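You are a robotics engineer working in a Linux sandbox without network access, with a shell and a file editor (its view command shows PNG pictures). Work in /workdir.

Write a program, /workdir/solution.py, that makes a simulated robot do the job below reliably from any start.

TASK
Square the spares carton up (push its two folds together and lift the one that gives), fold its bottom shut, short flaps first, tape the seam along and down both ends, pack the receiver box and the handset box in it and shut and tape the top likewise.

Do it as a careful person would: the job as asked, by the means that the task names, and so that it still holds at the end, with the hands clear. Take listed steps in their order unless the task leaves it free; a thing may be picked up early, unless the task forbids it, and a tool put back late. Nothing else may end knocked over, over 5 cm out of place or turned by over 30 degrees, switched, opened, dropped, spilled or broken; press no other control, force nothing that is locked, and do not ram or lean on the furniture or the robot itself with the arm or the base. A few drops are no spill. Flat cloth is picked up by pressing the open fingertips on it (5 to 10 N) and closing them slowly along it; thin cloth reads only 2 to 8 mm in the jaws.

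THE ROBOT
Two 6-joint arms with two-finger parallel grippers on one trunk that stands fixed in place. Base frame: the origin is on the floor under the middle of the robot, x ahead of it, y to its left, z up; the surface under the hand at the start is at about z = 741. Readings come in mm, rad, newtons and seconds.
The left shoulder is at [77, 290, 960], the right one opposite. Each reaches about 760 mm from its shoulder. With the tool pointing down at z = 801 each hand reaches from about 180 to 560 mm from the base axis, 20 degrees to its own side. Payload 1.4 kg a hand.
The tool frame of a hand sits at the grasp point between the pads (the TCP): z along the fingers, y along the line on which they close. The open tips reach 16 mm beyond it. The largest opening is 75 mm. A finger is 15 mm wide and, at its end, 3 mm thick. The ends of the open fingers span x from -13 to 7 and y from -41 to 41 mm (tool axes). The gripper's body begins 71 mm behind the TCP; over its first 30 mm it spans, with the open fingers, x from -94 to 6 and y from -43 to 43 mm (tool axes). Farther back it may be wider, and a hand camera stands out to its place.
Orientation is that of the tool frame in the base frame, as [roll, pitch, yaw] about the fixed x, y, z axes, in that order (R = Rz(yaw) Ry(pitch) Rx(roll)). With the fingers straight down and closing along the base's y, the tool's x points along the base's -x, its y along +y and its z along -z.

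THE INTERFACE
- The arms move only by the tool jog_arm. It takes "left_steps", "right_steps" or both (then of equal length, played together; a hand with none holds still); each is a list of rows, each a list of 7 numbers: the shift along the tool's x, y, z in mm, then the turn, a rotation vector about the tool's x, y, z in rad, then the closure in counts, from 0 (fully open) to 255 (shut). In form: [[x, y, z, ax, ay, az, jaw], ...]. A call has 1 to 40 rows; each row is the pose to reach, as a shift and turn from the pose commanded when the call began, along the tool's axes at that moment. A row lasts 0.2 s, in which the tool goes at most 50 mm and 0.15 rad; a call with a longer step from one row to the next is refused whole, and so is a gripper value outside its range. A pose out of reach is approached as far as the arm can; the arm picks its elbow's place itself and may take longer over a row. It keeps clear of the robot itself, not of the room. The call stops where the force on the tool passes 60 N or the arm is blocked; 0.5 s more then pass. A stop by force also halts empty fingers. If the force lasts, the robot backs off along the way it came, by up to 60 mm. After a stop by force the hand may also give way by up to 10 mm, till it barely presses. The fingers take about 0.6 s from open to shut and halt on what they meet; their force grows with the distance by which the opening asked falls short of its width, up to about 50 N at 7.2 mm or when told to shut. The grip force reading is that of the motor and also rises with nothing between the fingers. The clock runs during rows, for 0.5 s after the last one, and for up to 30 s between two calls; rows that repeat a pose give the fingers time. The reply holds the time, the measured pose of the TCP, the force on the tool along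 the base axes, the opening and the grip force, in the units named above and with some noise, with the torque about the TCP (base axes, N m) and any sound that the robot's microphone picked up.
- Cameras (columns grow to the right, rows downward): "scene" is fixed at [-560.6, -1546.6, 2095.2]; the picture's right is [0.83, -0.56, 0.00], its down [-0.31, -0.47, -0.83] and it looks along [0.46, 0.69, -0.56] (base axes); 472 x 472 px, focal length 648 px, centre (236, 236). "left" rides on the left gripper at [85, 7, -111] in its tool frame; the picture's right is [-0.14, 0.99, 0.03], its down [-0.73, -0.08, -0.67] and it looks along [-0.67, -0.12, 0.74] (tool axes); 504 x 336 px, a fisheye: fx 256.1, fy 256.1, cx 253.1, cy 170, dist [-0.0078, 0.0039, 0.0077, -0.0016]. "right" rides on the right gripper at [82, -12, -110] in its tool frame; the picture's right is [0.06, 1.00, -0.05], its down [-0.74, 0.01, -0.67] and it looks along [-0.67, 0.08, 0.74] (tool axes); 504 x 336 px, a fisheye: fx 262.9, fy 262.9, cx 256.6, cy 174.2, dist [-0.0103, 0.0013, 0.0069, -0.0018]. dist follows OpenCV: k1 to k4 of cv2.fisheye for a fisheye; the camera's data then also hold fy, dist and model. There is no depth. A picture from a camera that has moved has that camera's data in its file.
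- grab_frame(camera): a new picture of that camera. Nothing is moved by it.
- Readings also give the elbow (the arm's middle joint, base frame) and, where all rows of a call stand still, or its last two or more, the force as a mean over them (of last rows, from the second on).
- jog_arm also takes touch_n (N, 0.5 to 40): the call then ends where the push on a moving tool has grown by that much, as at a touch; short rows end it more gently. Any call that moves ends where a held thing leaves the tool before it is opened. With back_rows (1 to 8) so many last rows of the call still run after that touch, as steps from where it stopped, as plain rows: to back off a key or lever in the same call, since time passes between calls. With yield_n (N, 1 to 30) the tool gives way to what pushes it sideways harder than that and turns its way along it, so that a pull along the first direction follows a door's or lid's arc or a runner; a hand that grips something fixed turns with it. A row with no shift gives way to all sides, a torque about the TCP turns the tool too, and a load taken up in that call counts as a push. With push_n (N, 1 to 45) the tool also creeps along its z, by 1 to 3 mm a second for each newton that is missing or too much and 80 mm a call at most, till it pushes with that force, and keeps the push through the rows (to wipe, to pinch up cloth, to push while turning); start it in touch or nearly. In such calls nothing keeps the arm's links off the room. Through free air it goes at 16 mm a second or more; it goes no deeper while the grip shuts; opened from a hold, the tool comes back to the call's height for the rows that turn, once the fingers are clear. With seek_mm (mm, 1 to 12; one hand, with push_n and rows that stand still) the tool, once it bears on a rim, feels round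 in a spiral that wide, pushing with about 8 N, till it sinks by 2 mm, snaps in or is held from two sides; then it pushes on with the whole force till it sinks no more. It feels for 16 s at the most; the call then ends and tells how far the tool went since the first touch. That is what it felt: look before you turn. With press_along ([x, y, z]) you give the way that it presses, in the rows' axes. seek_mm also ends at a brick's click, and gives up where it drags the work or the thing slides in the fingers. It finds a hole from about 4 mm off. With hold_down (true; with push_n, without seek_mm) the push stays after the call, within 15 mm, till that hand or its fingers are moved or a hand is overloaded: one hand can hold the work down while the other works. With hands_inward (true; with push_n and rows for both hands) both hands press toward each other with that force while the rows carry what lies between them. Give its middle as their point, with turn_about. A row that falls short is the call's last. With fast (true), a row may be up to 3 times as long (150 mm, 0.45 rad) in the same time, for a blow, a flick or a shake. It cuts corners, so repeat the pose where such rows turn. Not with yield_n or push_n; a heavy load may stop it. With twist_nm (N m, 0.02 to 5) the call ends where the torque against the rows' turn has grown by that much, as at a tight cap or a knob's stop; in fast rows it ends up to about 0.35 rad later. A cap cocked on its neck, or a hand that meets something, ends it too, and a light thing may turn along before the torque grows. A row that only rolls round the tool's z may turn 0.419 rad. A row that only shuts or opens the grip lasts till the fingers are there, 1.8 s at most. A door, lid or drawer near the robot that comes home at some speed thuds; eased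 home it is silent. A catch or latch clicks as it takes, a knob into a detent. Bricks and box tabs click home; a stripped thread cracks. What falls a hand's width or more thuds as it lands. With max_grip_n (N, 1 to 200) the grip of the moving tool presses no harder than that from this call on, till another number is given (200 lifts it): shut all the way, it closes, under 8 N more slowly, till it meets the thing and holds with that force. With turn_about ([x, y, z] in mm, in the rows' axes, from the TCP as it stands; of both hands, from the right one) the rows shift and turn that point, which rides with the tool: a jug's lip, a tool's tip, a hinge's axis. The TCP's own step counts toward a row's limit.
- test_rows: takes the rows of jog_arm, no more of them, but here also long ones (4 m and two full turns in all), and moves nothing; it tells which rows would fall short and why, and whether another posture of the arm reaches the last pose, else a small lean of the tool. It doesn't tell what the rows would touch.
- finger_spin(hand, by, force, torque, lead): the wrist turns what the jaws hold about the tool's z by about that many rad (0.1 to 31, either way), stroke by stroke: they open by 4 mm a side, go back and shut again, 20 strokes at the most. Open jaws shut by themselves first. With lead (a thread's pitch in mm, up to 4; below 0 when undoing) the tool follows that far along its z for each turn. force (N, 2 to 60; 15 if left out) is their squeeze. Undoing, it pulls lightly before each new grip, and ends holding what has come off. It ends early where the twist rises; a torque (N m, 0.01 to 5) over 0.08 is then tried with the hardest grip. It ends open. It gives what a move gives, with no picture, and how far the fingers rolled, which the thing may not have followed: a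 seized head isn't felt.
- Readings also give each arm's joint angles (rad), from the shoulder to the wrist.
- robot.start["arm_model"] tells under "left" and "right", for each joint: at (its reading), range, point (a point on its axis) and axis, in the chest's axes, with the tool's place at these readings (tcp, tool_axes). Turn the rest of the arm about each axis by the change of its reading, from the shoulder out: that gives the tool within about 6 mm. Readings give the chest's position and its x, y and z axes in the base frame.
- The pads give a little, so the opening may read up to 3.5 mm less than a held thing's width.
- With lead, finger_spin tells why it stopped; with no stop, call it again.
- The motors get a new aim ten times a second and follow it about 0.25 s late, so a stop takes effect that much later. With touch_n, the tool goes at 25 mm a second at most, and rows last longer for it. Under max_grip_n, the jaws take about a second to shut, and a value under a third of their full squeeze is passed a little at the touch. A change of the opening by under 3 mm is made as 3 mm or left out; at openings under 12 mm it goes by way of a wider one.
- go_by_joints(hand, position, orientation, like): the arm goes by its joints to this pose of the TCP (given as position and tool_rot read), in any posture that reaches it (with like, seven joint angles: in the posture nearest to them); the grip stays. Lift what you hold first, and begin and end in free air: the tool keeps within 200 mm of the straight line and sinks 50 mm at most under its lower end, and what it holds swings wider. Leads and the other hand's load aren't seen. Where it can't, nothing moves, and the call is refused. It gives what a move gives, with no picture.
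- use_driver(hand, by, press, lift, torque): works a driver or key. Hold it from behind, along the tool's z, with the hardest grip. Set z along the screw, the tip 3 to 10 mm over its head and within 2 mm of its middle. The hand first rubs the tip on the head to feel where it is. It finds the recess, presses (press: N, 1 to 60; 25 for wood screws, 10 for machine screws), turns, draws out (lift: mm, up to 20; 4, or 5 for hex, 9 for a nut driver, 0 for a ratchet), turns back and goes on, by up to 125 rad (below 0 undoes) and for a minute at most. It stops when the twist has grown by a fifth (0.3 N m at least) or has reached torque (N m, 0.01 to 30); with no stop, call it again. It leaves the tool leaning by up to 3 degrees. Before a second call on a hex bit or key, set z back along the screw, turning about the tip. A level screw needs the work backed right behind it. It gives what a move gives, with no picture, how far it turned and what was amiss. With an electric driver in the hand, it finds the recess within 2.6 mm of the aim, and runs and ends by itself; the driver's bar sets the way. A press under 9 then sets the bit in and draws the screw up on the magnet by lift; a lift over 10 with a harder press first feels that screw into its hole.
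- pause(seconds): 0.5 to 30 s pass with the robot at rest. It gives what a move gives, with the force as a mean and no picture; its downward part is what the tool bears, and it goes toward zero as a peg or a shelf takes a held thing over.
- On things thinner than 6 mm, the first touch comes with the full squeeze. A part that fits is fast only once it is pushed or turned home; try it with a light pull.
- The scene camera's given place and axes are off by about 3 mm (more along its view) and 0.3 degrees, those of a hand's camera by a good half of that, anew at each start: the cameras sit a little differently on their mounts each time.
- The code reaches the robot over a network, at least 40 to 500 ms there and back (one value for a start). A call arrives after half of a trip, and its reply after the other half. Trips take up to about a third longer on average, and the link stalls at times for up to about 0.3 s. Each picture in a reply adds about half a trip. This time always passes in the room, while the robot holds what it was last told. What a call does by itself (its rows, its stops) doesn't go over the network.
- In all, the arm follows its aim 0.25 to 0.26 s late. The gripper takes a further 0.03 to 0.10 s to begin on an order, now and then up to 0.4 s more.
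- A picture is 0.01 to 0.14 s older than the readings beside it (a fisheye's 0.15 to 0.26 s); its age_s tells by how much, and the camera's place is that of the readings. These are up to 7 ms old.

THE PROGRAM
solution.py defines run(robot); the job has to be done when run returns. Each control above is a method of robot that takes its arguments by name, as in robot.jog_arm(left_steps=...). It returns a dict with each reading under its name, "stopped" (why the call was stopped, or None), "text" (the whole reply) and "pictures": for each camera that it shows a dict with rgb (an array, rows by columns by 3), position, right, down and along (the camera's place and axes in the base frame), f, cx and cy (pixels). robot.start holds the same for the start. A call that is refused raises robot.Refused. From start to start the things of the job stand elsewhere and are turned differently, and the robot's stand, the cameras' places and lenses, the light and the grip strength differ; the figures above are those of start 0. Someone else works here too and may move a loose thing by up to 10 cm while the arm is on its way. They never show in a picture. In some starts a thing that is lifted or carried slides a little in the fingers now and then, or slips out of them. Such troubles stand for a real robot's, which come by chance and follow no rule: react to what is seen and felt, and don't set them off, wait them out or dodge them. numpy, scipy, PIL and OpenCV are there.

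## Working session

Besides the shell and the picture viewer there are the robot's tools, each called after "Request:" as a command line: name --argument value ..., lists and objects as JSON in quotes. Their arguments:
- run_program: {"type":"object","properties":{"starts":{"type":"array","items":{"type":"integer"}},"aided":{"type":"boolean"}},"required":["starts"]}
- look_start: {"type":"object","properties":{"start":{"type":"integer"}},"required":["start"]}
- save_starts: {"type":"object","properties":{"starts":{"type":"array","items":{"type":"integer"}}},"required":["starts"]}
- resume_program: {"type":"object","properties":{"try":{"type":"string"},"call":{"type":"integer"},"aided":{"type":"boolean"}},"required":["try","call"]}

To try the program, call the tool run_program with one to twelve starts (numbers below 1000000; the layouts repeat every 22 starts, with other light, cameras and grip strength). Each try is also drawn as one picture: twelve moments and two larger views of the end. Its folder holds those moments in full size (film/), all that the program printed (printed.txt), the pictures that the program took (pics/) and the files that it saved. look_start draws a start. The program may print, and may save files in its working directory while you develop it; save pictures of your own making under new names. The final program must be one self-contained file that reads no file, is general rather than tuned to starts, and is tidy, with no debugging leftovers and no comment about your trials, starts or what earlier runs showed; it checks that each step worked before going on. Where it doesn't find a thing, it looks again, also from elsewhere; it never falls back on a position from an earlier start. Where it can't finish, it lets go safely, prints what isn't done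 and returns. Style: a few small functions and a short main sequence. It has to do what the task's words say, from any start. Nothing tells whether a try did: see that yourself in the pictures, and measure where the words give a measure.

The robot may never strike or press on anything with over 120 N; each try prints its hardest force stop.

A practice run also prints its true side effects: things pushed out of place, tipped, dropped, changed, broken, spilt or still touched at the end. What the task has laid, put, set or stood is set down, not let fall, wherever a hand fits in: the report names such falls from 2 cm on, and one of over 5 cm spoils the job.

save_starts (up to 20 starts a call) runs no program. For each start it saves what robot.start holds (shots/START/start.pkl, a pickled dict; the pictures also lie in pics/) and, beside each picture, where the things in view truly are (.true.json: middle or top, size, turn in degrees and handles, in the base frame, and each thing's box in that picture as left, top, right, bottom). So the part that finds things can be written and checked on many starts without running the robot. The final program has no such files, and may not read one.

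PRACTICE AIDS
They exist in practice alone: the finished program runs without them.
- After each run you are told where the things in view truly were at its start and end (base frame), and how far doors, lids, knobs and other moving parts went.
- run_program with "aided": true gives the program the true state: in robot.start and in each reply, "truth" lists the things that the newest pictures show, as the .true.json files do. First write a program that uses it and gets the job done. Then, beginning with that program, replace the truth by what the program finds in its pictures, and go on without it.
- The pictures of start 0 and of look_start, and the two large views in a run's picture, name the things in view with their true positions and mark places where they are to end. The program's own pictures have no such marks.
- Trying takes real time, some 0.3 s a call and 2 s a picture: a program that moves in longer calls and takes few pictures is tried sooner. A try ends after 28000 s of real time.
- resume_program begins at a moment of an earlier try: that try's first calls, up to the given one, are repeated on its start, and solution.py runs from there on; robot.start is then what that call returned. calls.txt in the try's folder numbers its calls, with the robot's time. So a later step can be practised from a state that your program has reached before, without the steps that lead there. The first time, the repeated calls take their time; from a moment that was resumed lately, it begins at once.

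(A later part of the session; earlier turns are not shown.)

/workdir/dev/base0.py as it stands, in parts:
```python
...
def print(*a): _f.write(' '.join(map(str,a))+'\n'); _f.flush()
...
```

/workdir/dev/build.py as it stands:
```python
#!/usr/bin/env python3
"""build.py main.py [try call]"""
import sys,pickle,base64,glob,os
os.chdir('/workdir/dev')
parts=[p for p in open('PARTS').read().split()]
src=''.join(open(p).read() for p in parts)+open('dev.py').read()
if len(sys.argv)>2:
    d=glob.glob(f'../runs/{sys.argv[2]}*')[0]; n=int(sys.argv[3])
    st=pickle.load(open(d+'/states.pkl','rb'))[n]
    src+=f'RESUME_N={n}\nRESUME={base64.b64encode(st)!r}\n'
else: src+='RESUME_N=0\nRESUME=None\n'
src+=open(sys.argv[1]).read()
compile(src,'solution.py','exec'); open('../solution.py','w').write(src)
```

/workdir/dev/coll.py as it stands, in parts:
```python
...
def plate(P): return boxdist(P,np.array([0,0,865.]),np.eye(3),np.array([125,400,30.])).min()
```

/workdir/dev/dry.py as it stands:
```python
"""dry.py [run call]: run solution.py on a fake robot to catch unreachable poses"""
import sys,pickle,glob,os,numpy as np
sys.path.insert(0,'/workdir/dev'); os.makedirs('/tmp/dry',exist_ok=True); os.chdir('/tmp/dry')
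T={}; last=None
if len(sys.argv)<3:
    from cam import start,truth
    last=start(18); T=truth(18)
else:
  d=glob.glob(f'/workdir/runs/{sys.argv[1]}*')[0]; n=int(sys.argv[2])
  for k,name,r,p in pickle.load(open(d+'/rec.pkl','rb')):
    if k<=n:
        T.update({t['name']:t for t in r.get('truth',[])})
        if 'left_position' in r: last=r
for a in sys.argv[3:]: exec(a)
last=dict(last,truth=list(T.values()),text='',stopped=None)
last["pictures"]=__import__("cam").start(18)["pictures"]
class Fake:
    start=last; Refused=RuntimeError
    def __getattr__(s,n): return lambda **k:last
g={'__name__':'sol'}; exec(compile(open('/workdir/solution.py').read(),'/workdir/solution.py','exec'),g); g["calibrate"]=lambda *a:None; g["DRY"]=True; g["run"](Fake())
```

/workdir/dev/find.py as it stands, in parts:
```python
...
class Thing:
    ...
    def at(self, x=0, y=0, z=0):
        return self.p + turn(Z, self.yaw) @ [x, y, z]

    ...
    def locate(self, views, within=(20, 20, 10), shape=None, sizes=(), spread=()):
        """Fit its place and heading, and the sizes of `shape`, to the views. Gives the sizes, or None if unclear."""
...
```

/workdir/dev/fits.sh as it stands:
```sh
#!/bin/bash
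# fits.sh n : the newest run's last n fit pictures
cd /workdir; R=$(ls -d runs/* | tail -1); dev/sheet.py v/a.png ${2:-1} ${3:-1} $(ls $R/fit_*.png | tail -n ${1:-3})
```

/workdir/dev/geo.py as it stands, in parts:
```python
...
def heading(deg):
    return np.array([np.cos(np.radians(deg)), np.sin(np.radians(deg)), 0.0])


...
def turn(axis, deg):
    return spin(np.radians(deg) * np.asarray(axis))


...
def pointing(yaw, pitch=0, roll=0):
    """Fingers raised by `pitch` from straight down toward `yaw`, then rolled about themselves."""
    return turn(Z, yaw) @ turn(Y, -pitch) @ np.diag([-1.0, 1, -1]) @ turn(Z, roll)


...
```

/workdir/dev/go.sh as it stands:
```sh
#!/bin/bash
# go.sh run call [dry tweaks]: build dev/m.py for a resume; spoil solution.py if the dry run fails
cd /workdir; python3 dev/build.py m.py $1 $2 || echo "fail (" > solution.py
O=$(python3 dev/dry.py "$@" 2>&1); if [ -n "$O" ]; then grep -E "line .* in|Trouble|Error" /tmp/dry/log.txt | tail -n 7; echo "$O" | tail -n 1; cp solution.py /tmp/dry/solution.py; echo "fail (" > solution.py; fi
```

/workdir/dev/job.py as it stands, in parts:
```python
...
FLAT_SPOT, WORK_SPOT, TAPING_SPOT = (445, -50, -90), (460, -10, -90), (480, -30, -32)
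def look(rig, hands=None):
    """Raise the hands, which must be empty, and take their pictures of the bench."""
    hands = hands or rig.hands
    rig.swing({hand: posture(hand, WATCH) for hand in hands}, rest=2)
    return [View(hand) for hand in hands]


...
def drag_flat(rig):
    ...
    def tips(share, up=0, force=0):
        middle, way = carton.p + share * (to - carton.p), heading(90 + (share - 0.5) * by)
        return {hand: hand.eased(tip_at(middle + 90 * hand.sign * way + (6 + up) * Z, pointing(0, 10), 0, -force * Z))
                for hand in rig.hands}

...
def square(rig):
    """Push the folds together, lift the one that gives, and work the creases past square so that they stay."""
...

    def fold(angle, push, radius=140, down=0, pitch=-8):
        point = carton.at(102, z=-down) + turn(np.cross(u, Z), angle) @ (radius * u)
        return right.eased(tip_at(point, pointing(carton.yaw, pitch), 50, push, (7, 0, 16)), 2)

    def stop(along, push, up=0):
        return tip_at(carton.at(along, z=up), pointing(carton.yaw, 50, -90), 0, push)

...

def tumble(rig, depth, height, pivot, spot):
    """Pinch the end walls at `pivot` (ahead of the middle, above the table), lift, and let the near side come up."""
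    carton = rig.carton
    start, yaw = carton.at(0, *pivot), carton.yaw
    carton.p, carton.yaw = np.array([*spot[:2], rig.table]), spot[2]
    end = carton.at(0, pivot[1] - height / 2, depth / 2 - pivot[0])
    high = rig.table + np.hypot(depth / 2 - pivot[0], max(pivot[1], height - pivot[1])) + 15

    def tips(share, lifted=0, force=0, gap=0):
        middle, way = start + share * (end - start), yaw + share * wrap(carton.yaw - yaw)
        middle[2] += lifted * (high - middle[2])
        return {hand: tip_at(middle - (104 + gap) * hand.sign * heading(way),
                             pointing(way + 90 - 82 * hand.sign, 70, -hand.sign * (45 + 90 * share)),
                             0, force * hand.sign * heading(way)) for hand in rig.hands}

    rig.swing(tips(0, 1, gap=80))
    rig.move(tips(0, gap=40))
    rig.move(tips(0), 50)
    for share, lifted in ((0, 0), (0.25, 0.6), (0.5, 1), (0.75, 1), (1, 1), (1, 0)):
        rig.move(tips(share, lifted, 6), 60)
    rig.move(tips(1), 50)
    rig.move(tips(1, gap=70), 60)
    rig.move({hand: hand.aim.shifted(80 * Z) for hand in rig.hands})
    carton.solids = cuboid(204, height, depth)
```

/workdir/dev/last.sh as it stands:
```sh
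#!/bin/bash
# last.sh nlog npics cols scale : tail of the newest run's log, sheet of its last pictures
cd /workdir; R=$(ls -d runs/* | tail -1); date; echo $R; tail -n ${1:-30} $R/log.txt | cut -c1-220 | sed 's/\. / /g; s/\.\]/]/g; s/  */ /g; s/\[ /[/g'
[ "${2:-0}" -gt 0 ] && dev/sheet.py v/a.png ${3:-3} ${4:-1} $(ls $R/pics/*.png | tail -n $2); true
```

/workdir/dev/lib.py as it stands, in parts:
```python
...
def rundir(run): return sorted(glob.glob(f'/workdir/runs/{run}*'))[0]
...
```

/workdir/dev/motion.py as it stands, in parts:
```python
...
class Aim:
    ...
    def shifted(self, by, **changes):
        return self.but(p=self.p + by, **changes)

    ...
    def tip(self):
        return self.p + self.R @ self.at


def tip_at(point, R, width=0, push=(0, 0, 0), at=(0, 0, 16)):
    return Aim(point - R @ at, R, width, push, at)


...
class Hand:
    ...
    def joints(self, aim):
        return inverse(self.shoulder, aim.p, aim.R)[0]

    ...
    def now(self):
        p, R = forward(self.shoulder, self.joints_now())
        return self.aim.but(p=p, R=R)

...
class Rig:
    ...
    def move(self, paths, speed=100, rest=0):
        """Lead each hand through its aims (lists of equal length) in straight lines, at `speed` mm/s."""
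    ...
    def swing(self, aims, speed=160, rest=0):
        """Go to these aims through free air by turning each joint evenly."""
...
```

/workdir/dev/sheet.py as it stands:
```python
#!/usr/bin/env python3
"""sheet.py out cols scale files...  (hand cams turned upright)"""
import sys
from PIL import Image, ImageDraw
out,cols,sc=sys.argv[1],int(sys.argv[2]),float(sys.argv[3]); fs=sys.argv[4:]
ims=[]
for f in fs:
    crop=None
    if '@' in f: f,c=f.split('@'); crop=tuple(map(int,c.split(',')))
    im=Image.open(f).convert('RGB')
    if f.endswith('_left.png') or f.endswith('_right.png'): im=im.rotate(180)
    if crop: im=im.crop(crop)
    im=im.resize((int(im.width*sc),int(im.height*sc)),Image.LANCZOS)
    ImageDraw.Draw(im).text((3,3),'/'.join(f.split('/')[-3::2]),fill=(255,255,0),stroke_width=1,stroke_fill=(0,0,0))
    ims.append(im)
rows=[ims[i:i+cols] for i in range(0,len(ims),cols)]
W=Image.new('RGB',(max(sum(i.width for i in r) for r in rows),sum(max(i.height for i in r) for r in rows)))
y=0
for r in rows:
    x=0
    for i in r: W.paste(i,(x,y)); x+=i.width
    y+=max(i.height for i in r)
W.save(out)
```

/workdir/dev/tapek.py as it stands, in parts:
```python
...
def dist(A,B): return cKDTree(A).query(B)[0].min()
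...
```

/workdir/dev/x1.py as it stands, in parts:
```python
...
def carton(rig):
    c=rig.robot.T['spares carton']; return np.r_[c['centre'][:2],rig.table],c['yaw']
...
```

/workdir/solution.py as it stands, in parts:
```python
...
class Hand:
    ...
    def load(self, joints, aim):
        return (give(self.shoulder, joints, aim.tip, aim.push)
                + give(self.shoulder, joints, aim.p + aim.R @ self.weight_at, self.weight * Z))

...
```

View /workdir/v/a.png

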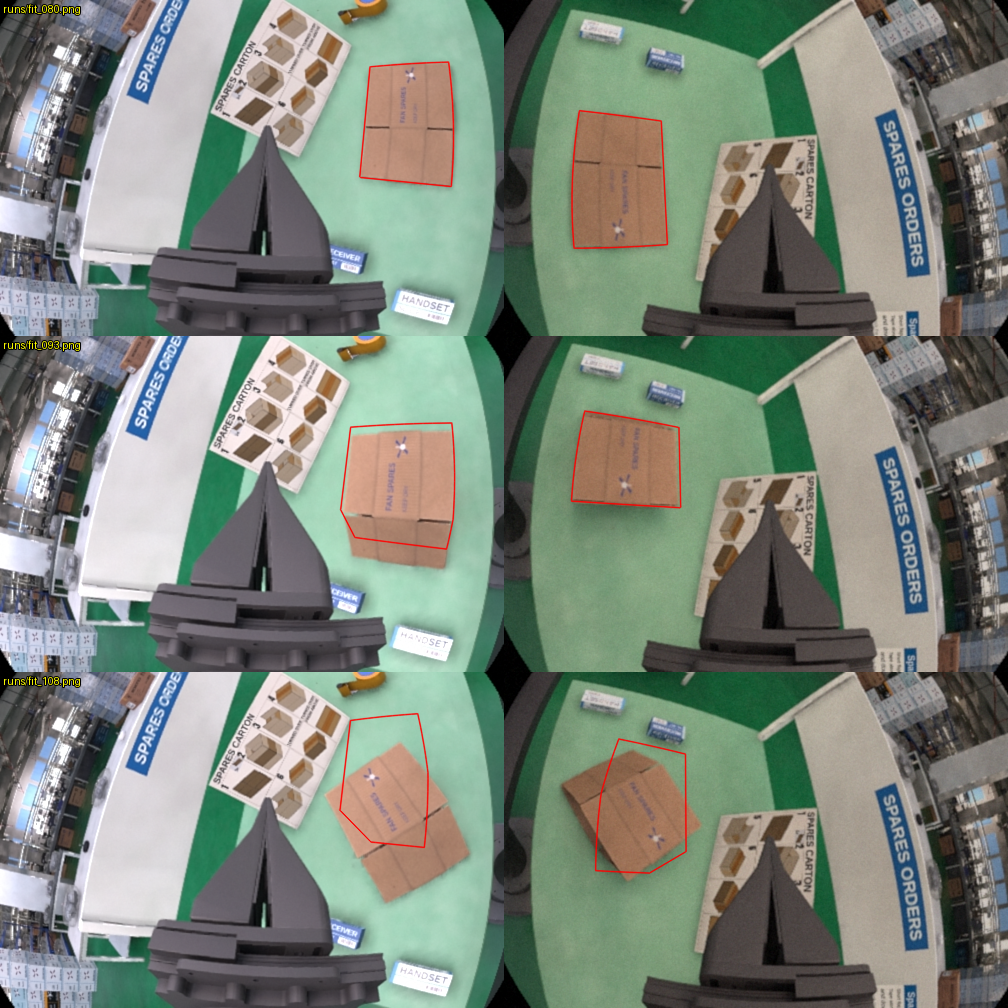

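```bash
cd /workdir; python3 - <<'E'
s=open('dev/job.py').read()
i,j=s.index("    def fold(angle"),s.index("def tumble")
s=s[:i]+'''    def stop(along, push=0 * Z, up=0):
        return tip_at(carton.at(along, z=up), pointing(carton.yaw, 50, -90), 0, push)

    def fold(angle, out, up, push=0 * Z, finger=1):
        """The right hand astride the second fold: one finger behind it, the other (-1) over the top."""
        corner = carton.at(102) + turn(np.cross(u, Z), angle) @ (140 * u)
        return tip_at(corner + out * u + up * Z, pointing(carton.yaw + 180, 22, 90), 70, push, (0, 35 * finger, 16))

    rig.swing({left: stop(-120, up=60), right: fold(0, 22, 60)})
    rig.move({left: stop(-120, -2 * Z), right: fold(0, 22, 0, -2 * Z)})
    rig.move({left: [stop(-98, -4 * Z), stop(-98, 12 * u - 10 * Z)], right: [fold(0, -4, 0, -Z), fold(0, -4, 0, -12 * u)]}, 50)
    rig.move({right: fold(15, -4, -8, -12 * u)}, 30)
    rig.move({left: stop(-98, 6 * u - 6 * Z), right: fold(30, -4, -10, -6 * u)}, 40); peek(rig)
    rig.move({left: stop(-98, 3 * u - 5 * Z), right: fold(50, -4, -10, -3 * u)}, 40)
    rig.move({right: [fold(angle, -4, -10, -3 * u) for angle in (70, 90, 108)]}, 40); peek(rig)
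    rig.move({right: fold(108, -65, 4, -2 * u - 10 * Z, -1)}, 40); peek(rig)
    rig.move({left: stop(-210, up=15), right: fold(125, -65, 4, -8 * Z, -1)}, 60)
    rig.move({right: fold(136, -65, 4, -8 * Z, -1)}, 40, rest=10); peek(rig)
    rig.move({right: [fold(angle, -65, 4, finger=-1) for angle in (120, 105, 90)]}, 50)
    rig.move({left: stop(-220, up=150), right: right.aim.shifted(40 * u + 60 * Z)})


'''+s[j:]
s=s.replace("(6 + up) * Z","(11 + up) * Z")
open('dev/job.py','w').write(s)
E
cat >> dev/dev.py <<'E'
def peek(rig, c='scene'): rig.robot.grab_frame(camera=c)
E
cat > dev/m.py <<'E'
def main(rig):
    L,Rh,c=rig.left,rig.right,rig.carton
    rig.table=736; c.p=np.array([445.2,-55.3,736]); c.yaw=-89.1
    square(rig); c.locate(look(rig),(100,100,25),tube,[85],[50])
    c.p=c.at(c.solids[0][:,0].mean())
    if abs(c.solids[0][:,0].mean())>20: return
    tumble(rig,241,144,(-48,74),WORK_SPOT); c.locate(look(rig),(60,60,25))
E
python3 -c "
import sys; sys.path.insert(0,'dev')
from lib import *
print(pointing(90,22,90))"; dev/go.sh 060 80
```

```text
[[-1.  -0.   0. ]
 [ 0.   0.9  0.4]
 [-0.   0.4 -0.9]]
  File "/workdir/solution.py", line 769, in run
  File "/workdir/solution.py", line 810, in main
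  File "/workdir/solution.py", line 684, in square
  File "/workdir/solution.py", line 256, in move
  File "/workdir/solution.py", line 207, in command
    raise Trouble(f"the {self.side} hand cannot reach {aim.tip.round()} {self.joints(aim).round()}")
sol.Trouble: the right hand cannot reach [443.  78. 837.] [ 39.  76. -76.  77.  17.  40.]
sol.Trouble: the right hand cannot reach [443.  78. 837.] [ 39.  76. -76.  77.  17.  40.]
```

```bash
cd /workdir; sed -i 's/(0, 35 \* finger, 16)/(0, -35 * finger, 16)/' dev/job.py; dev/go.sh 060 80
```

```text
(no output)
```

Request:
resume_program --try "060_start18" --call 80 --aided true

```text
start 18: the program ran to its end; ended at 195 s after 19 calls; force stops 0; side effects: none; picture: runs/061_start18/film.png
truly, at the start (base frame, mm): spares carton middle [400.0, -87.0, 737.0], turned -86.0 degrees; receiver box middle [541.0, 118.0, 754.0], turned 78.0 degrees; spares carton inside top [355.0, -90.0, 808.0], turned -86.0 degrees; handset box middle [370.0, 162.0, 751.0], turned 178.0 degrees; spares carton back wall middle [408.0, -227.0, 745.0], turned to 178.0 degrees (shut 90.0, open 0.0); spares carton back bottom flap middle [322.0, -232.0, 745.0], turned to 0.0 degrees (shut 90.0, open 0.0); spares carton front bottom flap middle [314.0, -93.0, 737.0], turned to 0.0 degrees (shut 90.0, open 0.0); spares carton left wall middle [398.0, -57.0, 743.0], turned to 2.0 degrees (shut 90.0, open 0.0); spares carton left bottom flap middle [316.0, -62.0, 743.0], turned to 0.0 degrees (shut 90.0, open 0.0); spares carton back top flap middle [494.0, -222.0, 745.0], turned to 0.0 degrees (shut 90.0, open 0.0); spares carton front top flap middle [486.0, -82.0, 737.0], turned to 0.0 degrees (shut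 90.0, open 0.0); spares carton left top flap middle [480.0, -52.0, 743.0], turned to 0.0 degrees (shut 90.0, open 0.0); carton leaflet middle [798.0, -151.0, 868.0], turned -107.0 degrees
truly, at the end (base frame, mm): receiver box middle [560.0, 348.0, 754.0], turned 169.0 degrees; spares carton inside top [397.0, 142.0, 808.0], turned -90.0 degrees; handset box middle [324.0, 389.0, 751.0], turned -179.0 degrees
truly, parts that move: spares carton back wall turns from 90 (shut) to 0 (open) degrees: 178 at the start, 178 to 178 on the way, 178 at the end; spares carton back bottom flap turns from 90 (shut) to 0 (open) degrees: 0 at the start, 0 to 0.2 on the way, 0.2 at the end; spares carton front bottom flap turns from 90 (shut) to 0 (open) degrees: 0 at the start, 0 to 0.1 on the way, 0.1 at the end; spares carton left wall turns from 90 (shut) to 0 (open) degrees: 2 at the start, 2 to 2 on the way, 2 at the end; spares carton left bottom flap turns from 90 (shut) to 0 (open) degrees: 0 at the start, 0 to 0.1 on the way, 0.1 at the end; spares carton back top flap turns from 90 (shut) to 0 (open) degrees: 0 at the start, -0.2 to 0 on the way, -0.2 at the end; spares carton front top flap turns from 90 (shut) to 0 (open) degrees: 0 at the start, 0 to 1 on the way, 1 at the end; spares carton left top flap turns from 90 (shut) to 0 (open) degrees: 0 at the start, -1 to 0 on the way, -1 at the end
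```

```bash
cd /workdir; dev/last.sh 105; dev/fits.sh 3
```

```text
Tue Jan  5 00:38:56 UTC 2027
runs/061_start18
#81 jog_ 161.4 L [442 135 796] e [-2.3 0.5 -1 ] [-0 -0 -0] w0 f [0 0.1 0.2] R [448 -249 796] e [0.5 0.3 0.7] [-0 -0 0] w70 f [-0.1 0.1 -0.2]
 spa[445, 14, 737]y-89t0
#82 jog_ 162.9 L [442 135 736] e [-2.9 1.8 0.8] [1 0 -0] w0 f [0.8 -1.7 -2.5] R [448 -249 736] e [-0 -1.4 -0.2] [-1 -0 0] w70 f [-0.1 0.5 -1.9]
#83 jog_ 165.6 L [443 113 736] e [1.3 3.8 1.2] [1 0 1] w0 f [0.2 -14.1 -10.6] R [448 -223 736] e [-1.1 2.2 0.7] [1 0 -0] w71 f [-0.3 11.4 -0.1]
 spa[441, 14, 737]y-88t0
#84 jog_ 167.3 R [448 -219 764] e [-1.1 -2 -0.6] [0 0 -0] w71 f [-0 12 0.1]
 spa[441, 14, 745]y-88t4
#85 jog_ 168.8 L [443 113 736] e [1.4 4.2 1.2] [1 0 1] w0 f [0.4 -8.6 -6.9] R [448 -205 796] e [-0.9 -11.8 -0.9] [-2 0 -0] w71 f [0.1 8.3 -0.5]
 spa[441, 15, 754]y-88t10
#86 grab scene
#87 jog_ 170.8 L [443 113 736] e [1.7 4.5 1 ] [1 0 1] w0 f [-0 -5.1 -5.9] R [447 -173 833] e [1.8 -31.5 1.7] [-6 -0 -1] w71 f [-0.2 9.4 -2.5]
 spa[441, 18, 766]y-88t17
#88 jog_ 175.5 R [445 -40 859] e [10 -127.2 21.5] [-23 -2 -2] w72 f [-4.5 28.1 -9.9]
 spa[444, 35, 780]y-87t25
#89 grab scene
#90 jog_ 178.2 R [444 21 873] e [-7.4 -132.5 -43.3] [-28 3 -0] w72 f [-3 27.4 -5.3]
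 spa[440, 33, 768]y-90t18
#91 grab scene
#92 jog_ 181.1 L [441 225 751] e [6.6 23.9 -12.2] [5 -3 -0] w0 f [-0.3 -6.6 0.8] R [443 58 855] e [-8.1 -66.2 -52.7] [-17 2 -1] w71 f [-1.4 9 0.9]
 spa[439, 150, 756]y-91t10
#93 jog_ 184.6 R [443 78 837] e [-8.4 -80.4 -53.3] [-17 4 -1] w71 f [-1.3 11.3 -1.2]
 spa[440, 157, 750]y-91t7
#94 grab scene
#95 jog_ 188.5 R [445 -22 880] e [-3.5 -1.4 -2.3] [-0 1 -0] w70 f [0.7 0 0.3]
 spa[442, 143, 737]y-90t0
#96 jog_ 190.6 L [441 235 886] e [-0.6 2.5 -2.7] [1 0 -0] w0 f [0.7 -0.7 0.3] R [445 -62 940] e [-0.7 -0.2 -2.3] [-0 1 -0] w70 f [0.2 -0.4 0.6]
#97 jog_ 194.9 L [445 198 1279] e [-2.3 0.1 2.6] [-0 -0 0] w0 f [0.6 -0.9 -0.4] R [447 -185 1275] e [-0.8 -0.3 -0.3] [-0 0 0] w0 f [1 0.6 0.5]
#98 grab left
#99 grab right
 SEEN carton [441.5 8.9] -91.3 clarity 0.37
 SIZES [135]
```

View /workdir/v/a.png

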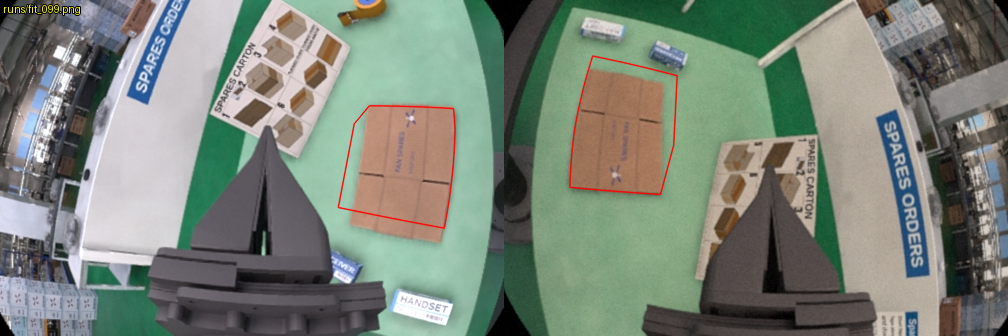

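```bash
cd /workdir; cat > dev/t5.py <<'E'
from lib import *
from scipy.spatial.transform import Rotation as Ro
for run,lo,hi in(('016',23,36),('060',82,86),('061',82,89)):
  print(run); T={}
  for n,name,r,p in pickle.load(open(rundir(run)+'/rec.pkl','rb')):
    T={t['name']:t for t in r.get('truth',[])}
    if lo<=n<=hi and 'left_position' in r:
        print(n,r['time'],r['left_position'],r['right_position'],r['right_contact_force'],[(k[14:],t['centre'][1:],t.get('now',t.get('tilt'))) for k,t in T.items() if 'wall' in k or k=='spares carton'])
E
python3 dev/t5.py | cut -c1-250 | sed 's/\.0//g'; sed -n '/^def main/,$p' runs/016*/solution.py | head -30
```

```text
016
30 60 [471.3, 104.8, 747.4] [469.2, -244.8, 777.4] [-0.1, -14, 0.1] [('', [-3, 743], 3), ('left wall', [27, 748], 2), ('back wall', [-142, 759], 178)]
31 61.5 [470.8, 104.2, 746.9] [471.7, -242.4, 780.5] [0, -15.9, 0.1] [('', [-3, 737], 0), ('left wall', [28, 755], 11.1), ('back wall', [-141, 768], 168.9)]
060
82 163.7 [438.6, 145.1, 746.9] [449.8, -262.1, 751.2] [0, -1.4, 7.5] [('left wall', [45, 743], 2), ('back wall', [-125, 745], 178)]
83 166.4 [442.6, 121.6, 747] [453.2, -229.2, 754.4] [0.1, -13.1, 1.9] [('left wall', [43, 744], 2), ('back wall', [-127, 745], 178)]
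84 168.1 [443, 121.2, 747] [452.6, -228.6, 779.6] [0.2, -12.7, -0.2] [('left wall', [43, 748], 2), ('back wall', [-127, 763], 178)]
85 170.5 [443.3, 128.3, 746.9] [452.8, -212.6, 838.6] [-1.5, -9.4, 0.2] [('left wall', [51, 760], 2), ('back wall', [-113, 803], 178)]
86 175.8 [448.9, 142.4, 747.3] [443.4, -40.5, 845.8] [-2.6, -4, 0.6] [('left wall', [156, 807], 109.4), ('back wall', [77, 874], 70.6)]
061
82 162.9 [438, 144.5, 747.3] [451.3, -223.2, 762.6] [0.1, -0.8, 7.3] [('', [14, 737], 0), ('left wall', [45, 743], 2), ('back wall', [-125, 745], 178)]
83 165.6 [441.5, 122.9, 747.1] [449.8, -189.4, 765.9] [-1.1, -12.8, 0.3] [('', [14, 737], 0), ('back wall', [-126, 745], 178), ('left wall', [44, 744], 2)]
84 167.3 [441.6, 122.8, 747.2] [449.5, -188.5, 792.8] [3.4, -12.1, -1.5] [('', [14, 745], 4), ('back wall', [-125, 764], 178), ('left wall', [45, 749], 2)]
85 168.8 [442.1, 124.1, 747.5] [449.3, -185.1, 822.6] [-0.9, -8.4, -0.6] [('', [15, 754], 10), ('back wall', [-121, 786], 178), ('left wall', [46, 755], 2)]
87 170.8 [442.4, 125, 747.2] [451, -172.5, 860.6] [-0.8, -9.4, 2.3] [('', [18, 766], 17), ('left wall', [49, 764], 2), ('back wall', [-114, 814], 178)]
88 175.5 [444.3, 135.7, 747.1] [456, -127.3, 896.7] [-2.4, -27.1, 10] [('', [35, 780], 25), ('back wall', [-87, 848], 178), ('left wall', [65, 773], 2)]
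def main(rig):
    L,Rh=rig.left,rig.right; look=lambda c='scene':rig.robot.grab_frame(camera=c); u=-Y
    look()
    for f in (15,18,21,24,28,32):
        rig.move({L:L.aim.but(push=-.8*f*Z+f*u),Rh:Rh.aim.but(push=-f*u)},50,rest=2)
        log(f,rig.state['left_contact_force'],rig.state['right_contact_force'],rig.robot.T['spares carton left wall']['now'])
        if rig.robot.T['spares carton left wall']['now']>4: break
    look(); look('left'); look('right')
```

```bash
cd /workdir; cat > dev/m.py <<'E'
def main(rig):
    left,right,carton=rig.left,rig.right,rig.carton
    rig.table=736; carton.p=np.array([445.2,-55.3,736]); carton.yaw=-89.1
    carton.p, u = carton.at(-70), heading(carton.yaw)
    TH,UP=22,8
    def stop(along, push=0 * Z, up=0): return tip_at(carton.at(along, z=up), pointing(carton.yaw, 50, -90), 0, push)
    def fold(out, up, push=0 * Z): return tip_at(carton.at(242+out,0,up), pointing(carton.yaw + 180, TH, 90), 70, push, (0, -35, 16))
    rig.swing({left: stop(-120, up=60), right: fold(22, 60)}); peek(rig)
    rig.move({left: stop(-120, -2 * Z), right: fold(22, 0, -2 * Z)})
    rig.move({left: stop(-104, -4 * Z), right: fold(10, UP)},50)
    rig.move({left: stop(-100, -6 * Z+4*u), right: fold(-2, UP,-4*u)},50)
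    for f in(6,8,10,12,14,16,18,20,23,26,30):
        rig.move({left:stop(-100,f*u-.8*f*Z),right:fold(-2,UP+12,-f*u)},50,rest=2)
        if rig.robot.T['spares carton left wall']['now']>4: break
E
dev/go.sh 060 80
```

```text
(no output)
```

Request:
resume_program --try "060_start18" --call 80 --aided true

```text
start 18: the program ran to its end; ended at 172 s after 9 calls; force stops 0; side effects: sp carton is still touched; sp carton back is still touched; picture: runs/062_start18/film.png
truly, at the start (base frame, mm): spares carton middle [400.0, -87.0, 737.0], turned -86.0 degrees; receiver box middle [541.0, 118.0, 754.0], turned 78.0 degrees; spares carton inside top [355.0, -90.0, 808.0], turned -86.0 degrees; handset box middle [370.0, 162.0, 751.0], turned 178.0 degrees; spares carton back wall middle [408.0, -227.0, 745.0], turned to 178.0 degrees (shut 90.0, open 0.0); spares carton back bottom flap middle [322.0, -232.0, 745.0], turned to 0.0 degrees (shut 90.0, open 0.0); spares carton front bottom flap middle [314.0, -93.0, 737.0], turned to 0.0 degrees (shut 90.0, open 0.0); spares carton left wall middle [398.0, -57.0, 743.0], turned to 2.0 degrees (shut 90.0, open 0.0); spares carton left bottom flap middle [316.0, -62.0, 743.0], turned to 0.0 degrees (shut 90.0, open 0.0); spares carton back top flap middle [494.0, -222.0, 745.0], turned to 0.0 degrees (shut 90.0, open 0.0); spares carton front top flap middle [486.0, -82.0, 737.0], turned to 0.0 degrees (shut 90.0, open 0.0); spares carton left top flap middle [480.0, -52.0, 743.0], turned to 0.0 degrees (shut 90.0, open 0.0); carton leaflet middle [798.0, -151.0, 868.0], turned -107.0 degrees
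truly, at the end (base frame, mm): receiver box middle [555.0, 330.0, 754.0], turned -179.0 degrees; spares carton inside top [400.0, 13.0, 808.0], turned -89.0 degrees; handset box middle [324.0, 389.0, 751.0], turned -179.0 degrees; spares carton right wall middle [449.0, -156.0, 745.0], turned to 7.1 degrees (shut 90.0, open 0.0); spares carton back wall middle [448.0, -125.0, 758.0], turned to 172.9 degrees (shut 90.0, open 0.0); spares carton left wall middle [444.0, 45.0, 749.0], turned to 7.1 degrees (shut 90.0, open 0.0); spares carton right bottom flap middle [367.0, -158.0, 745.0], turned to 0.0 degrees (shut 90.0, open 0.0); spares carton right top flap middle [531.0, -153.0, 745.0], turned to 0.0 degrees (shut 90.0, open 0.0); spares carton left top flap middle [526.0, 47.0, 749.0], turned to 0.0 degrees (shut 90.0, open 0.0); spares carton back bottom flap middle [362.0, -127.0, 758.0], turned to 0.0 degrees (shut 90.0, open 0.0); spares carton back top flap middle [534.0, -123.0, 758.0], turned to 0.0 degrees (shut 90.0, open 0.0); spares carton left bottom flap middle [361.0, 43.0, 749.0], turned to 0.0 degrees (shut 90.0, open 0.0); spares carton front top flap middle [531.0, 16.0, 737.0], turned to 0.0 degrees (shut 90.0, open 0.0); spares carton front bottom flap middle [358.0, 12.0, 737.0], turned to 0.0 degrees (shut 90.0, open 0.0); blue tape gun middle [558.0, -539.0, 764.0], turned 61.0 degrees; carton leaflet middle [798.0, -151.0, 868.0], turned -107.0 degrees
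truly, parts that move: spares carton back wall turns from 90 (shut) to 0 (open) degrees: 178 at the start, 172.9 to 178 on the way, 172.9 at the end; spares carton back bottom flap turns from 90 (shut) to 0 (open) degrees: 0 at the start, 0 to 0 on the way, 0 at the end; spares carton front bottom flap turns from 90 (shut) to 0 (open) degrees: 0 at the start, 0 to 0 on the way, 0 at the end; spares carton left wall turns from 90 (shut) to 0 (open) degrees: 2 at the start, 2 to 7.1 on the way, 7.1 at the end; spares carton left bottom flap turns from 90 (shut) to 0 (open) degrees: 0 at the start, 0 to 0 on the way, 0 at the end; spares carton back top flap turns from 90 (shut) to 0 (open) degrees: 0 at the start, 0 to 0 on the way, 0 at the end; spares carton front top flap turns from 90 (shut) to 0 (open) degrees: 0 at the start, 0 to 0 on the way, 0 at the end; spares carton left top flap turns from 90 (shut) to 0 (open) degrees: 0 at the start, 0 to 0 on the way, 0 at the end
```

```bash
cd /workdir; dev/last.sh 105
```

```text
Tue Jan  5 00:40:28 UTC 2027
runs/062_start18
#81 jog_ 161.4 L [442 135 796] e [-2.4 0.6 -1 ] [-0 -0 -0] w0 f [0.1 0.1 0.2] R [448 -249 796] e [0.6 0.2 0.7] [-0 -0 0] w70 f [-0 0.1 -0.3]
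#82 grab scene
#83 jog_ 163.2 L [442 135 736] e [-2 2.2 0.8] [1 0 -0] w0 f [0.3 -1.5 -2.2] R [448 -249 736] e [-0.3 -1.5 -0.3] [-1 -0 0] w70 f [-0.1 0.5 -1.8]
#84 jog_ 164.2 L [442 119 736] e [-2.5 16.2 1.3] [1 2 2] w0 f [1.5 -7.6 -8.1] R [448 -237 744] e [-6.3 -1 -4.1] [-1 1 0] w70 f [0.5 0.3 1.7]
#85 jog_ 165.8 L [443 115 736] e [-2 18.6 1.5] [2 2 2] w0 f [1.4 -12.5 -10.5] R [448 -225 744] e [-2.7 16.9 0.7] [3 0 0] w70 f [0 1 1]
#86 jog_ 167.3 L [443 115 736] e [-1.6 17.2 1.1] [2 2 2] w0 f [1.3 -13.9 -8.8] R [448 -225 756] e [-4.2 17.1 0.5] [3 1 0] w70 f [0.4 3.1 0.8]
#87 jog_ 168.8 L [443 115 736] e [-1.2 17 1.3] [2 2 2] w0 f [1.2 -15.8 -10.3] R [448 -225 756] e [-3.8 17 0.9] [2 1 0] w70 f [0.4 5.3 0.6]
#88 jog_ 170.2 L [443 115 736] e [-0.1 2.9 1.1] [1 0 0] w0 f [0.3 -12 -8.3] R [448 -225 756] e [-2.9 3.6 0.9] [0 1 -0] w71 f [0.4 9.6 -0.4]
 lW=3
#89 jog_ 171.7 L [443 115 736] e [1.8 2.1 1 ] [1 -0 1] w0 f [-0.1 -13.2 -9.6] R [448 -225 756] e [-2.6 3.7 1.4] [0 1 0] w71 f [0.3 11.7 -0.6]
 lW=7
```

```bash
cd /workdir
python3 - <<'E'
s=open('dev/job.py').read()
i,j=s.index("    rig.swing({left: stop(-120"),s.index("    rig.move({right: [fold(angle, -4, -10, -3")
s=s[:i]+'''    rig.swing({left: stop(-102, up=60), right: fold(0, 50, 60)})
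    rig.move({left: stop(-102, -2 * Z), right: fold(0, 50, -2, -2 * Z)})
    carton.p[2] = right.now().tip[2]
    rig.move({right: [fold(0, 40, 9), fold(0, -4, 9)]}, 40)
    rig.move({left: stop(-102, 16 * u - 14 * Z), right: fold(8, -2, 4, -18 * u)}, 40, rest=2)
    rig.move({left: stop(-102, 10 * u - 10 * Z), right: fold(16, -2, 0, -12 * u)}, 30)
    rig.move({left: stop(-102, 5 * u - 6 * Z), right: fold(30, -4, -6, -6 * u)}, 40); peek(rig)
    rig.move({left: stop(-102, 2 * u - 5 * Z), right: fold(50, -4, -10, -3 * u)}, 40)
'''+s[j:]
s=s.replace("carton.p, u = carton.at(-70)","carton.p, u = carton.at(-85)")
open('dev/job.py','w').write(s)
E
cat > dev/m.py <<'E'
def main(rig):
    L,Rh,c=rig.left,rig.right,rig.carton
    rig.table=736; c.p=np.array([445.2,-55.3,736]); c.yaw=-89.1
    square(rig); c.locate(look(rig),(100,100,25),tube,[85],[50])
    c.p=c.at(c.solids[0][:,0].mean())
    if abs(c.solids[0][:,0].mean())>20: return
    tumble(rig,241,144,(-48,74),WORK_SPOT); c.locate(look(rig),(60,60,25))
E
dev/go.sh 060 80
```

```text
  File "/workdir/solution.py", line 771, in run
  File "/workdir/solution.py", line 812, in main
  File "/workdir/solution.py", line 678, in square
  File "/workdir/solution.py", line 256, in move
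  File "/workdir/solution.py", line 207, in command
    raise Trouble(f"the {self.side} hand cannot reach {aim.tip.round()} {self.joints(aim).round()}")
sol.Trouble: the right hand cannot reach [ 448. -252. 1265.] [  1.  36. -76. 130.  22.   0.]
sol.Trouble: the right hand cannot reach [ 448. -252. 1265.] [  1.  36. -76. 130.  22.   0.]
```

Request:
resume_program --try "060_start18" --call 80 --aided true

```text
start 18: the program crashed; ended at 157 s after 0 calls; force stops 0; side effects: none; picture: runs/063_start18/film.png
truly, at the start (base frame, mm): spares carton middle [400.0, -87.0, 737.0], turned -86.0 degrees; receiver box middle [541.0, 118.0, 754.0], turned 78.0 degrees; spares carton inside top [355.0, -90.0, 808.0], turned -86.0 degrees; handset box middle [370.0, 162.0, 751.0], turned 178.0 degrees; spares carton back wall middle [408.0, -227.0, 745.0], turned to 178.0 degrees (shut 90.0, open 0.0); spares carton back bottom flap middle [322.0, -232.0, 745.0], turned to 0.0 degrees (shut 90.0, open 0.0); spares carton front bottom flap middle [314.0, -93.0, 737.0], turned to 0.0 degrees (shut 90.0, open 0.0); spares carton left wall middle [398.0, -57.0, 743.0], turned to 2.0 degrees (shut 90.0, open 0.0); spares carton left bottom flap middle [316.0, -62.0, 743.0], turned to 0.0 degrees (shut 90.0, open 0.0); spares carton back top flap middle [494.0, -222.0, 745.0], turned to 0.0 degrees (shut 90.0, open 0.0); spares carton front top flap middle [486.0, -82.0, 737.0], turned to 0.0 degrees (shut 90.0, open 0.0); spares carton left top flap middle [480.0, -52.0, 743.0], turned to 0.0 degrees (shut 90.0, open 0.0); carton leaflet middle [798.0, -151.0, 868.0], turned -107.0 degrees
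truly, at the end (base frame, mm): receiver box middle [555.0, 330.0, 754.0], turned -179.0 degrees; spares carton inside top [401.0, 13.0, 808.0], turned -89.0 degrees; handset box middle [324.0, 389.0, 751.0], turned -179.0 degrees
truly, parts that move: spares carton back wall turns from 90 (shut) to 0 (open) degrees: 178 at the start, 178 to 178 on the way, 178 at the end; spares carton back bottom flap turns from 90 (shut) to 0 (open) degrees: 0 at the start, 0 to 0 on the way, 0 at the end; spares carton front bottom flap turns from 90 (shut) to 0 (open) degrees: 0 at the start, 0 to 0 on the way, 0 at the end; spares carton left wall turns from 90 (shut) to 0 (open) degrees: 2 at the start, 2 to 2 on the way, 2 at the end; spares carton left bottom flap turns from 90 (shut) to 0 (open) degrees: 0 at the start, 0 to 0 on the way, 0 at the end; spares carton back top flap turns from 90 (shut) to 0 (open) degrees: 0 at the start, 0 to 0 on the way, 0 at the end; spares carton front top flap turns from 90 (shut) to 0 (open) degrees: 0 at the start, 0 to 0 on the way, 0 at the end; spares carton left top flap turns from 90 (shut) to 0 (open) degrees: 0 at the start, 0 to 0 on the way, 0 at the end
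Traceback (most recent call last):
  File "solution.py", line 1
    fail (
         ^
SyntaxError: '(' was never closed
```

```bash
cd /workdir; dev/last.sh 105; dev/fits.sh 3
```

```text
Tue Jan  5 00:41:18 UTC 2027
runs/063_start18tail: cannot open 'runs/063_start18/log.txt' for reading: No such file or directory
ls: cannot access 'runs/063_start18/fit_*.png': No such file or directory
Traceback (most recent call last):
  File "/workdir/dev/sheet.py", line 17, in <module>
    W=Image.new('RGB',(max(sum(i.width for i in r) for r in rows),sum(max(i.height for i in r) for r in rows)))
                       ~~~^^^^^^^^^^^^^^^^^^^^^^^^^^^^^^^^^^^^^^^
ValueError: max() iterable argument is empty
```

View /workdir/v/a.png

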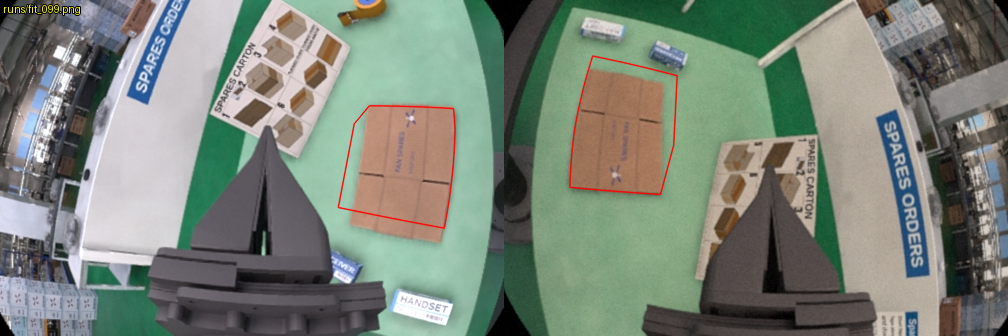

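```bash
cd /workdir; python3 - <<'E'
s=open('dev/dry.py').read()
s=s.replace('g["run"](Fake())','''H=g['Hand']; H.joints_now=lambda s:s.joints(s.aim); H.anchor=lambda s:None; H.width=lambda s:s.aim.width if hasattr(s,'aim') else 75
import traceback; from tapek import arm,dist,plate,POLE
TR=[]; _play=g['Rig'].play
def play(s,tracks):
    who=[f'{f.name}:{f.line[:50]}' for f in traceback.extract_stack() if f.name not in('play','move','swing')][-1]
    for i in range(0,len(next(iter(tracks.values()))),2): TR.append((who,[tracks[h][::-1][i] if h in tracks else h.aim for h in s.hands],s.table))
    _play(s,tracks)
g['Rig'].play=play; g["run"](Fake())
W={}
for who,(a,b),t in TR:
    A,B=arm('left',a.p,a.R,round(a.width,-1))[0],arm('right',b.p,b.R,round(b.width,-1))[0]; AB=np.vstack([A,B])
    W[who]=np.minimum(W.get(who,999),[dist(A,B),plate(AB),dist(AB,POLE),AB[:,2].min()-(t or 741)+22])
with open('/tmp/dry/warn.txt','w') as f:
    for k,v in W.items():
        if v.min()<10: print('NEAR arms/plate/pole/table+22',v.round(),k,file=f)''')
open('dev/dry.py','w').write(s)
E
echo 'cat /tmp/dry/warn.txt' >> dev/go.sh; dev/go.sh 060 80
```

```text
(no output)
```

Request:
resume_program --try "060_start18" --call 80 --aided true

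```text
start 18: the program ran to its end; ended at 231 s after 35 calls; force stops 0; side effects: none; picture: runs/064_start18/film.png
truly, at the start (base frame, mm): spares carton middle [400.0, -87.0, 737.0], turned -86.0 degrees; receiver box middle [541.0, 118.0, 754.0], turned 78.0 degrees; spares carton inside top [355.0, -90.0, 808.0], turned -86.0 degrees; handset box middle [370.0, 162.0, 751.0], turned 178.0 degrees; spares carton back wall middle [408.0, -227.0, 745.0], turned to 178.0 degrees (shut 90.0, open 0.0); spares carton back bottom flap middle [322.0, -232.0, 745.0], turned to 0.0 degrees (shut 90.0, open 0.0); spares carton front bottom flap middle [314.0, -93.0, 737.0], turned to 0.0 degrees (shut 90.0, open 0.0); spares carton left wall middle [398.0, -57.0, 743.0], turned to 2.0 degrees (shut 90.0, open 0.0); spares carton left bottom flap middle [316.0, -62.0, 743.0], turned to 0.0 degrees (shut 90.0, open 0.0); spares carton back top flap middle [494.0, -222.0, 745.0], turned to 0.0 degrees (shut 90.0, open 0.0); spares carton front top flap middle [486.0, -82.0, 737.0], turned to 0.0 degrees (shut 90.0, open 0.0); spares carton left top flap middle [480.0, -52.0, 743.0], turned to 0.0 degrees (shut 90.0, open 0.0); carton leaflet middle [798.0, -151.0, 868.0], turned -107.0 degrees
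truly, at the end (base frame, mm): spares carton middle [453.0, -27.0, 737.0], turned -89.0 degrees; receiver box middle [556.0, 333.0, 754.0], turned 180.0 degrees; handset box middle [324.0, 389.0, 751.0], turned -179.0 degrees; spares carton back wall middle [453.0, -25.0, 880.0], turned to 89.2 degrees (shut 90.0, open 0.0); spares carton back bottom flap middle [367.0, -26.0, 880.0], turned to 0.0 degrees (shut 90.0, open 0.0)
truly, parts that move: spares carton back wall turns from 90 (shut) to 0 (open) degrees: 178 at the start, 45 to 178 on the way, 89.2 at the end; spares carton back bottom flap turns from 90 (shut) to 0 (open) degrees: 0 at the start, 0 to 0 on the way, 0 at the end; spares carton front bottom flap turns from 90 (shut) to 0 (open) degrees: 0 at the start, 0 to 0 on the way, 0 at the end; spares carton left wall turns from 90 (shut) to 0 (open) degrees: 2 at the start, 2 to 135 on the way, 90.8 at the end; spares carton left bottom flap turns from 90 (shut) to 0 (open) degrees: 0 at the start, 0 to 0 on the way, 0 at the end; spares carton back top flap turns from 90 (shut) to 0 (open) degrees: 0 at the start, 0 to 0 on the way, 0 at the end; spares carton front top flap turns from 90 (shut) to 0 (open) degrees: 0 at the start, 0 to 0 on the way, 0 at the end; spares carton left top flap turns from 90 (shut) to 0 (open) degrees: 0 at the start, 0 to 0.9 on the way, 0.9 at the end
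```

```bash
cd /workdir; dev/last.sh 105; dev/fits.sh 3
```

```text
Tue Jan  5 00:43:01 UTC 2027
runs/064_start18
#81 jog_ 161.7 L [442 132 796] e [-1 -0.5 -1.2] [-0 -0 0] w0 f [-0.3 0.8 0.5] R [448 -262 796] e [-0 -0.9 0.2] [-0 -0 -0] w70 f [-0.1 0.2 -0 ]
#82 jog_ 163.2 L [442 132 736] e [-1.5 2.2 0.8] [1 -0 -0] w0 f [0.3 -1.6 -2.2] R [448 -262 734] e [-0.5 -1.7 1.7] [-1 -0 0] w70 f [-0 0.7 -2.7]
#83 jog_ 165.7 R [448 -208 745] e [-3.8 -2.1 -2.7] [-1 1 -0] w70 f [0.2 0.3 1 ]
#84 jog_ 169.4 L [442 132 736] e [5.9 -0.9 1.8] [0 -1 0] w0 f [-0.2 -16 -14.1] R [448 -209 759] e [0.8 3.9 4.5] [-0 0 -0] w71 f [-0 18.2 -1.9]
 lW=10
#85 jog_ 171.4 L [442 132 736] e [6.2 -0.5 1.7] [-0 -1 0] w0 f [-0.2 -10.3 -10.3] R [448 -205 774] e [-1.2 1.2 0.6] [-0 0 -0] w71 f [0 12 -0.3]
 lW=15
#86 jog_ 172.8 L [442 132 736] e [4.8 -0.3 1.4] [-0 -0 0] w0 f [-0.1 -5.3 -6.4] R [447 -190 800] e [-1.3 -5.1 -0.7] [-1 0 -0] w70 f [0.1 7.1 -0.1]
 lW=26
#87 grab scene
 lW=26 spa[447, 28, 737]y-89t0
#88 jog_ 174.7 L [442 132 736] e [4.1 1 1.1] [0 -0 0] w0 f [0.1 -2.9 -5.7] R [447 -158 833] e [-0.2 -11.7 0.2] [-2 0 -0] w70 f [0.2 5.4 -1.1]
 lW=42 spa[447, 29, 737]y-89t0
#89 jog_ 179.4 R [445 -25 859] e [-0.3 11.9 10 ] [2 -1 0] w70 f [-0.2 1.6 -2.1]
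 lW=114 spa[447, 30, 738]y-89t1
#90 grab scene
 lW=114 rW=114 spa[447, 30, 738]y-89t1
#91 jog_ 182.3 R [444 36 873] e [-2.7 6.6 -6.9] [-1 -0 0] w70 f [-0.1 0.1 -7.1]
 lW=135 rW=135 spa[448, -24, 737]y-88t0
#92 grab scene
#93 jog_ 185.3 L [441 240 751] e [0.1 1.3 -0 ] [0 0 0] w0 f [0.1 -0.5 -0.2] R [443 73 854] e [2.5 -17.8 6.5] [-4 -1 -1] w70 f [-0.8 6.5 -10.7]
 lW=135 rW=135 spa[449, -15, 737]y-89t0
#94 jog_ 188.8 R [443 93 837] e [7.8 -13.2 24.4] [-3 -2 -1] w70 f [-1.2 8.3 -14 ]
 lW=135 rW=135 spa[454, 10, 737]y-89t0
#95 grab scene
#96 jog_ 192.7 R [444 -7 880] e [0.8 3.1 1.7] [1 -0 -0] w70 f [-0.2 -0.9 -0.1]
 lW=126 rW=126 spa[454, -54, 737]y-89t0
#97 jog_ 194.8 L [440 250 886] e [-0.4 -0 -1.1] [-0 0 0] w0 f [-0.1 0.3 0.3] R [445 -47 940] e [-0.5 -1.2 -2.5] [-0 1 -0] w70 f [0.3 -0.2 0.4]
 lW=91 rW=91 spa[453, -30, 737]y-89t0
#98 jog_ 199.1 L [445 198 1279] e [-1.3 -0.8 0.5] [-0 0 -0] w0 f [0.3 -0 0.2] R [447 -185 1275] e [-0.8 -0.1 1.2] [-0 -0 -0] w0 f [0.4 0.5 0 ]
 spa[453, -30, 737]y-89t0
#99 grab left
#100 grab right
 SEEN carton [454.1 -29 ] -89.5 err [0.6 -0 ] -0.9 clarity 0.91
 SIZES [91.4]
#101 jog_ 204.8 L [404 156 935] e [1 0.4 -0.7] [0 0 0] w0 f [-0.4 0 0.2] R [408 -212 935] e [-1.4 0.4 -0.5] [-0 0 -0] w0 f [-0.4 -0.3 0.3]
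 lW=91 rW=91 spa[453, -30, 737]y-89t0
#102 jog_ 206.9 L [405 116 810] e [-1 0.2 0.1] [-0 0 0] w0 f [0.1 -0.1 -0.4] R [407 -172 810] e [-1 -1.1 -0.1] [-0 0 -0] w0 f [0.7 1 -0.3]
#103 jog_ 208.7 L [405 76 810] e [-0.1 1.6 -2 ] [0 0 1] w0 f [-0.4 -0.1 -0.1] R [407 -132 810] e [-0.5 -1 -0.8] [0 0 -0] w0 f [0.2 0.5 -0.2]
 lW=91 rW=91 spa[454, -31, 737]y-89t0
#104 jog_ 209.8 L [405 76 810] e [-1.5 1.2 -2.8] [0 1 1] w0 f [-0.3 -5.7 0.1] R [407 -132 810] e [-2.3 -0.2 -0.9] [-0 0 -0] w0 f [-0.7 5.6 0.2]
 lW=91 rW=91 spa[454, -30, 737]y-89t0
#105 jog_ 212.5 L [419 81 894] e [-4 -9.2 4.8] [-1 -0 -2] w0 f [-0.8 -0.3 -0.1] R [421 -127 894] e [-4.8 6.9 2.3] [1 1 1] w0 f [0.3 2.6 0.3]
 lW=91 rW=91 spa[453, -27, 737]y-89t0
#106 jog_ 215.2 L [434 85 935] e [-6.8 -10.6 5 ] [-1 0 -2] w0 f [0.2 -0.5 -0.1] R [435 -123 935] e [-5.6 9.3 6.7] [1 0 2] w0 f [1.1 2.4 0 ]
#107 jog_ 217.9 L [448 90 935] e [-6.4 -11 4.3] [-1 0 -2] w0 f [1.2 -1.3 0.4] R [448 -118 935] e [-4.3 9.8 5.1] [1 -0 2] w0 f [0.6 1.7 -0.1]
#108 jog_ 220.6 L [462 94 935] e [-4.7 -12.2 4.3] [-1 -0 -2] w0 f [0 -0.2 0 ] R [462 -114 935] e [-4.6 9.8 2.7] [1 -0 1] w0 f [-1.6 0.3 -0.5]
#109 jog_ 221.9 L [462 94 904] e [-6.7 -10.8 3.1] [-1 0 -2] w0 f [-0 -0.7 -0.1] R [462 -114 904] e [-5.7 10.3 3.4] [1 0 1] w0 f [-1.1 0.3 -0.3]
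#110 jog_ 223.0 L [462 94 904] e [-1.4 -0.8 1.3] [-1 0 -0] w0 f [-0.6 0.9 -1 ] R [462 -114 904] e [-1.9 1.1 -2.4] [0 1 -0] w0 f [-0.8 -1.2 0 ]
#111 jog_ 224.9 L [462 164 904] e [2.6 0.6 0.8] [0 -0 0] w0 f [-0.9 0.1 -0 ] R [462 -184 904] e [-0.4 -0 -0.4] [-0 0 -0] w0 f [-0.5 -0.2 0.3]
#112 jog_ 226.6 L [462 164 984] e [0.7 0.3 -1.6] [0 0 0] w0 f [-0.5 0.2 0.1] R [462 -184 984] e [-0.6 -0.3 -2.2] [0 1 0] w0 f [0.8 0.2 0 ]
#113 jog_ 230.1 L [445 198 1279] e [0.2 -0.1 0.4] [-0 -0 -0] w0 f [0.2 0.1 0.1] R [447 -185 1275] e [-2.2 -0.5 2.5] [-0 -0 0] w0 f [1.7 1.4 0.2]
 spa[453, -27, 737]y-89t0
#114 grab left
#115 grab right
 SEEN carton [460 -10] -90.0 err [6.5 16 ] -0.8 clarity 0.15
```

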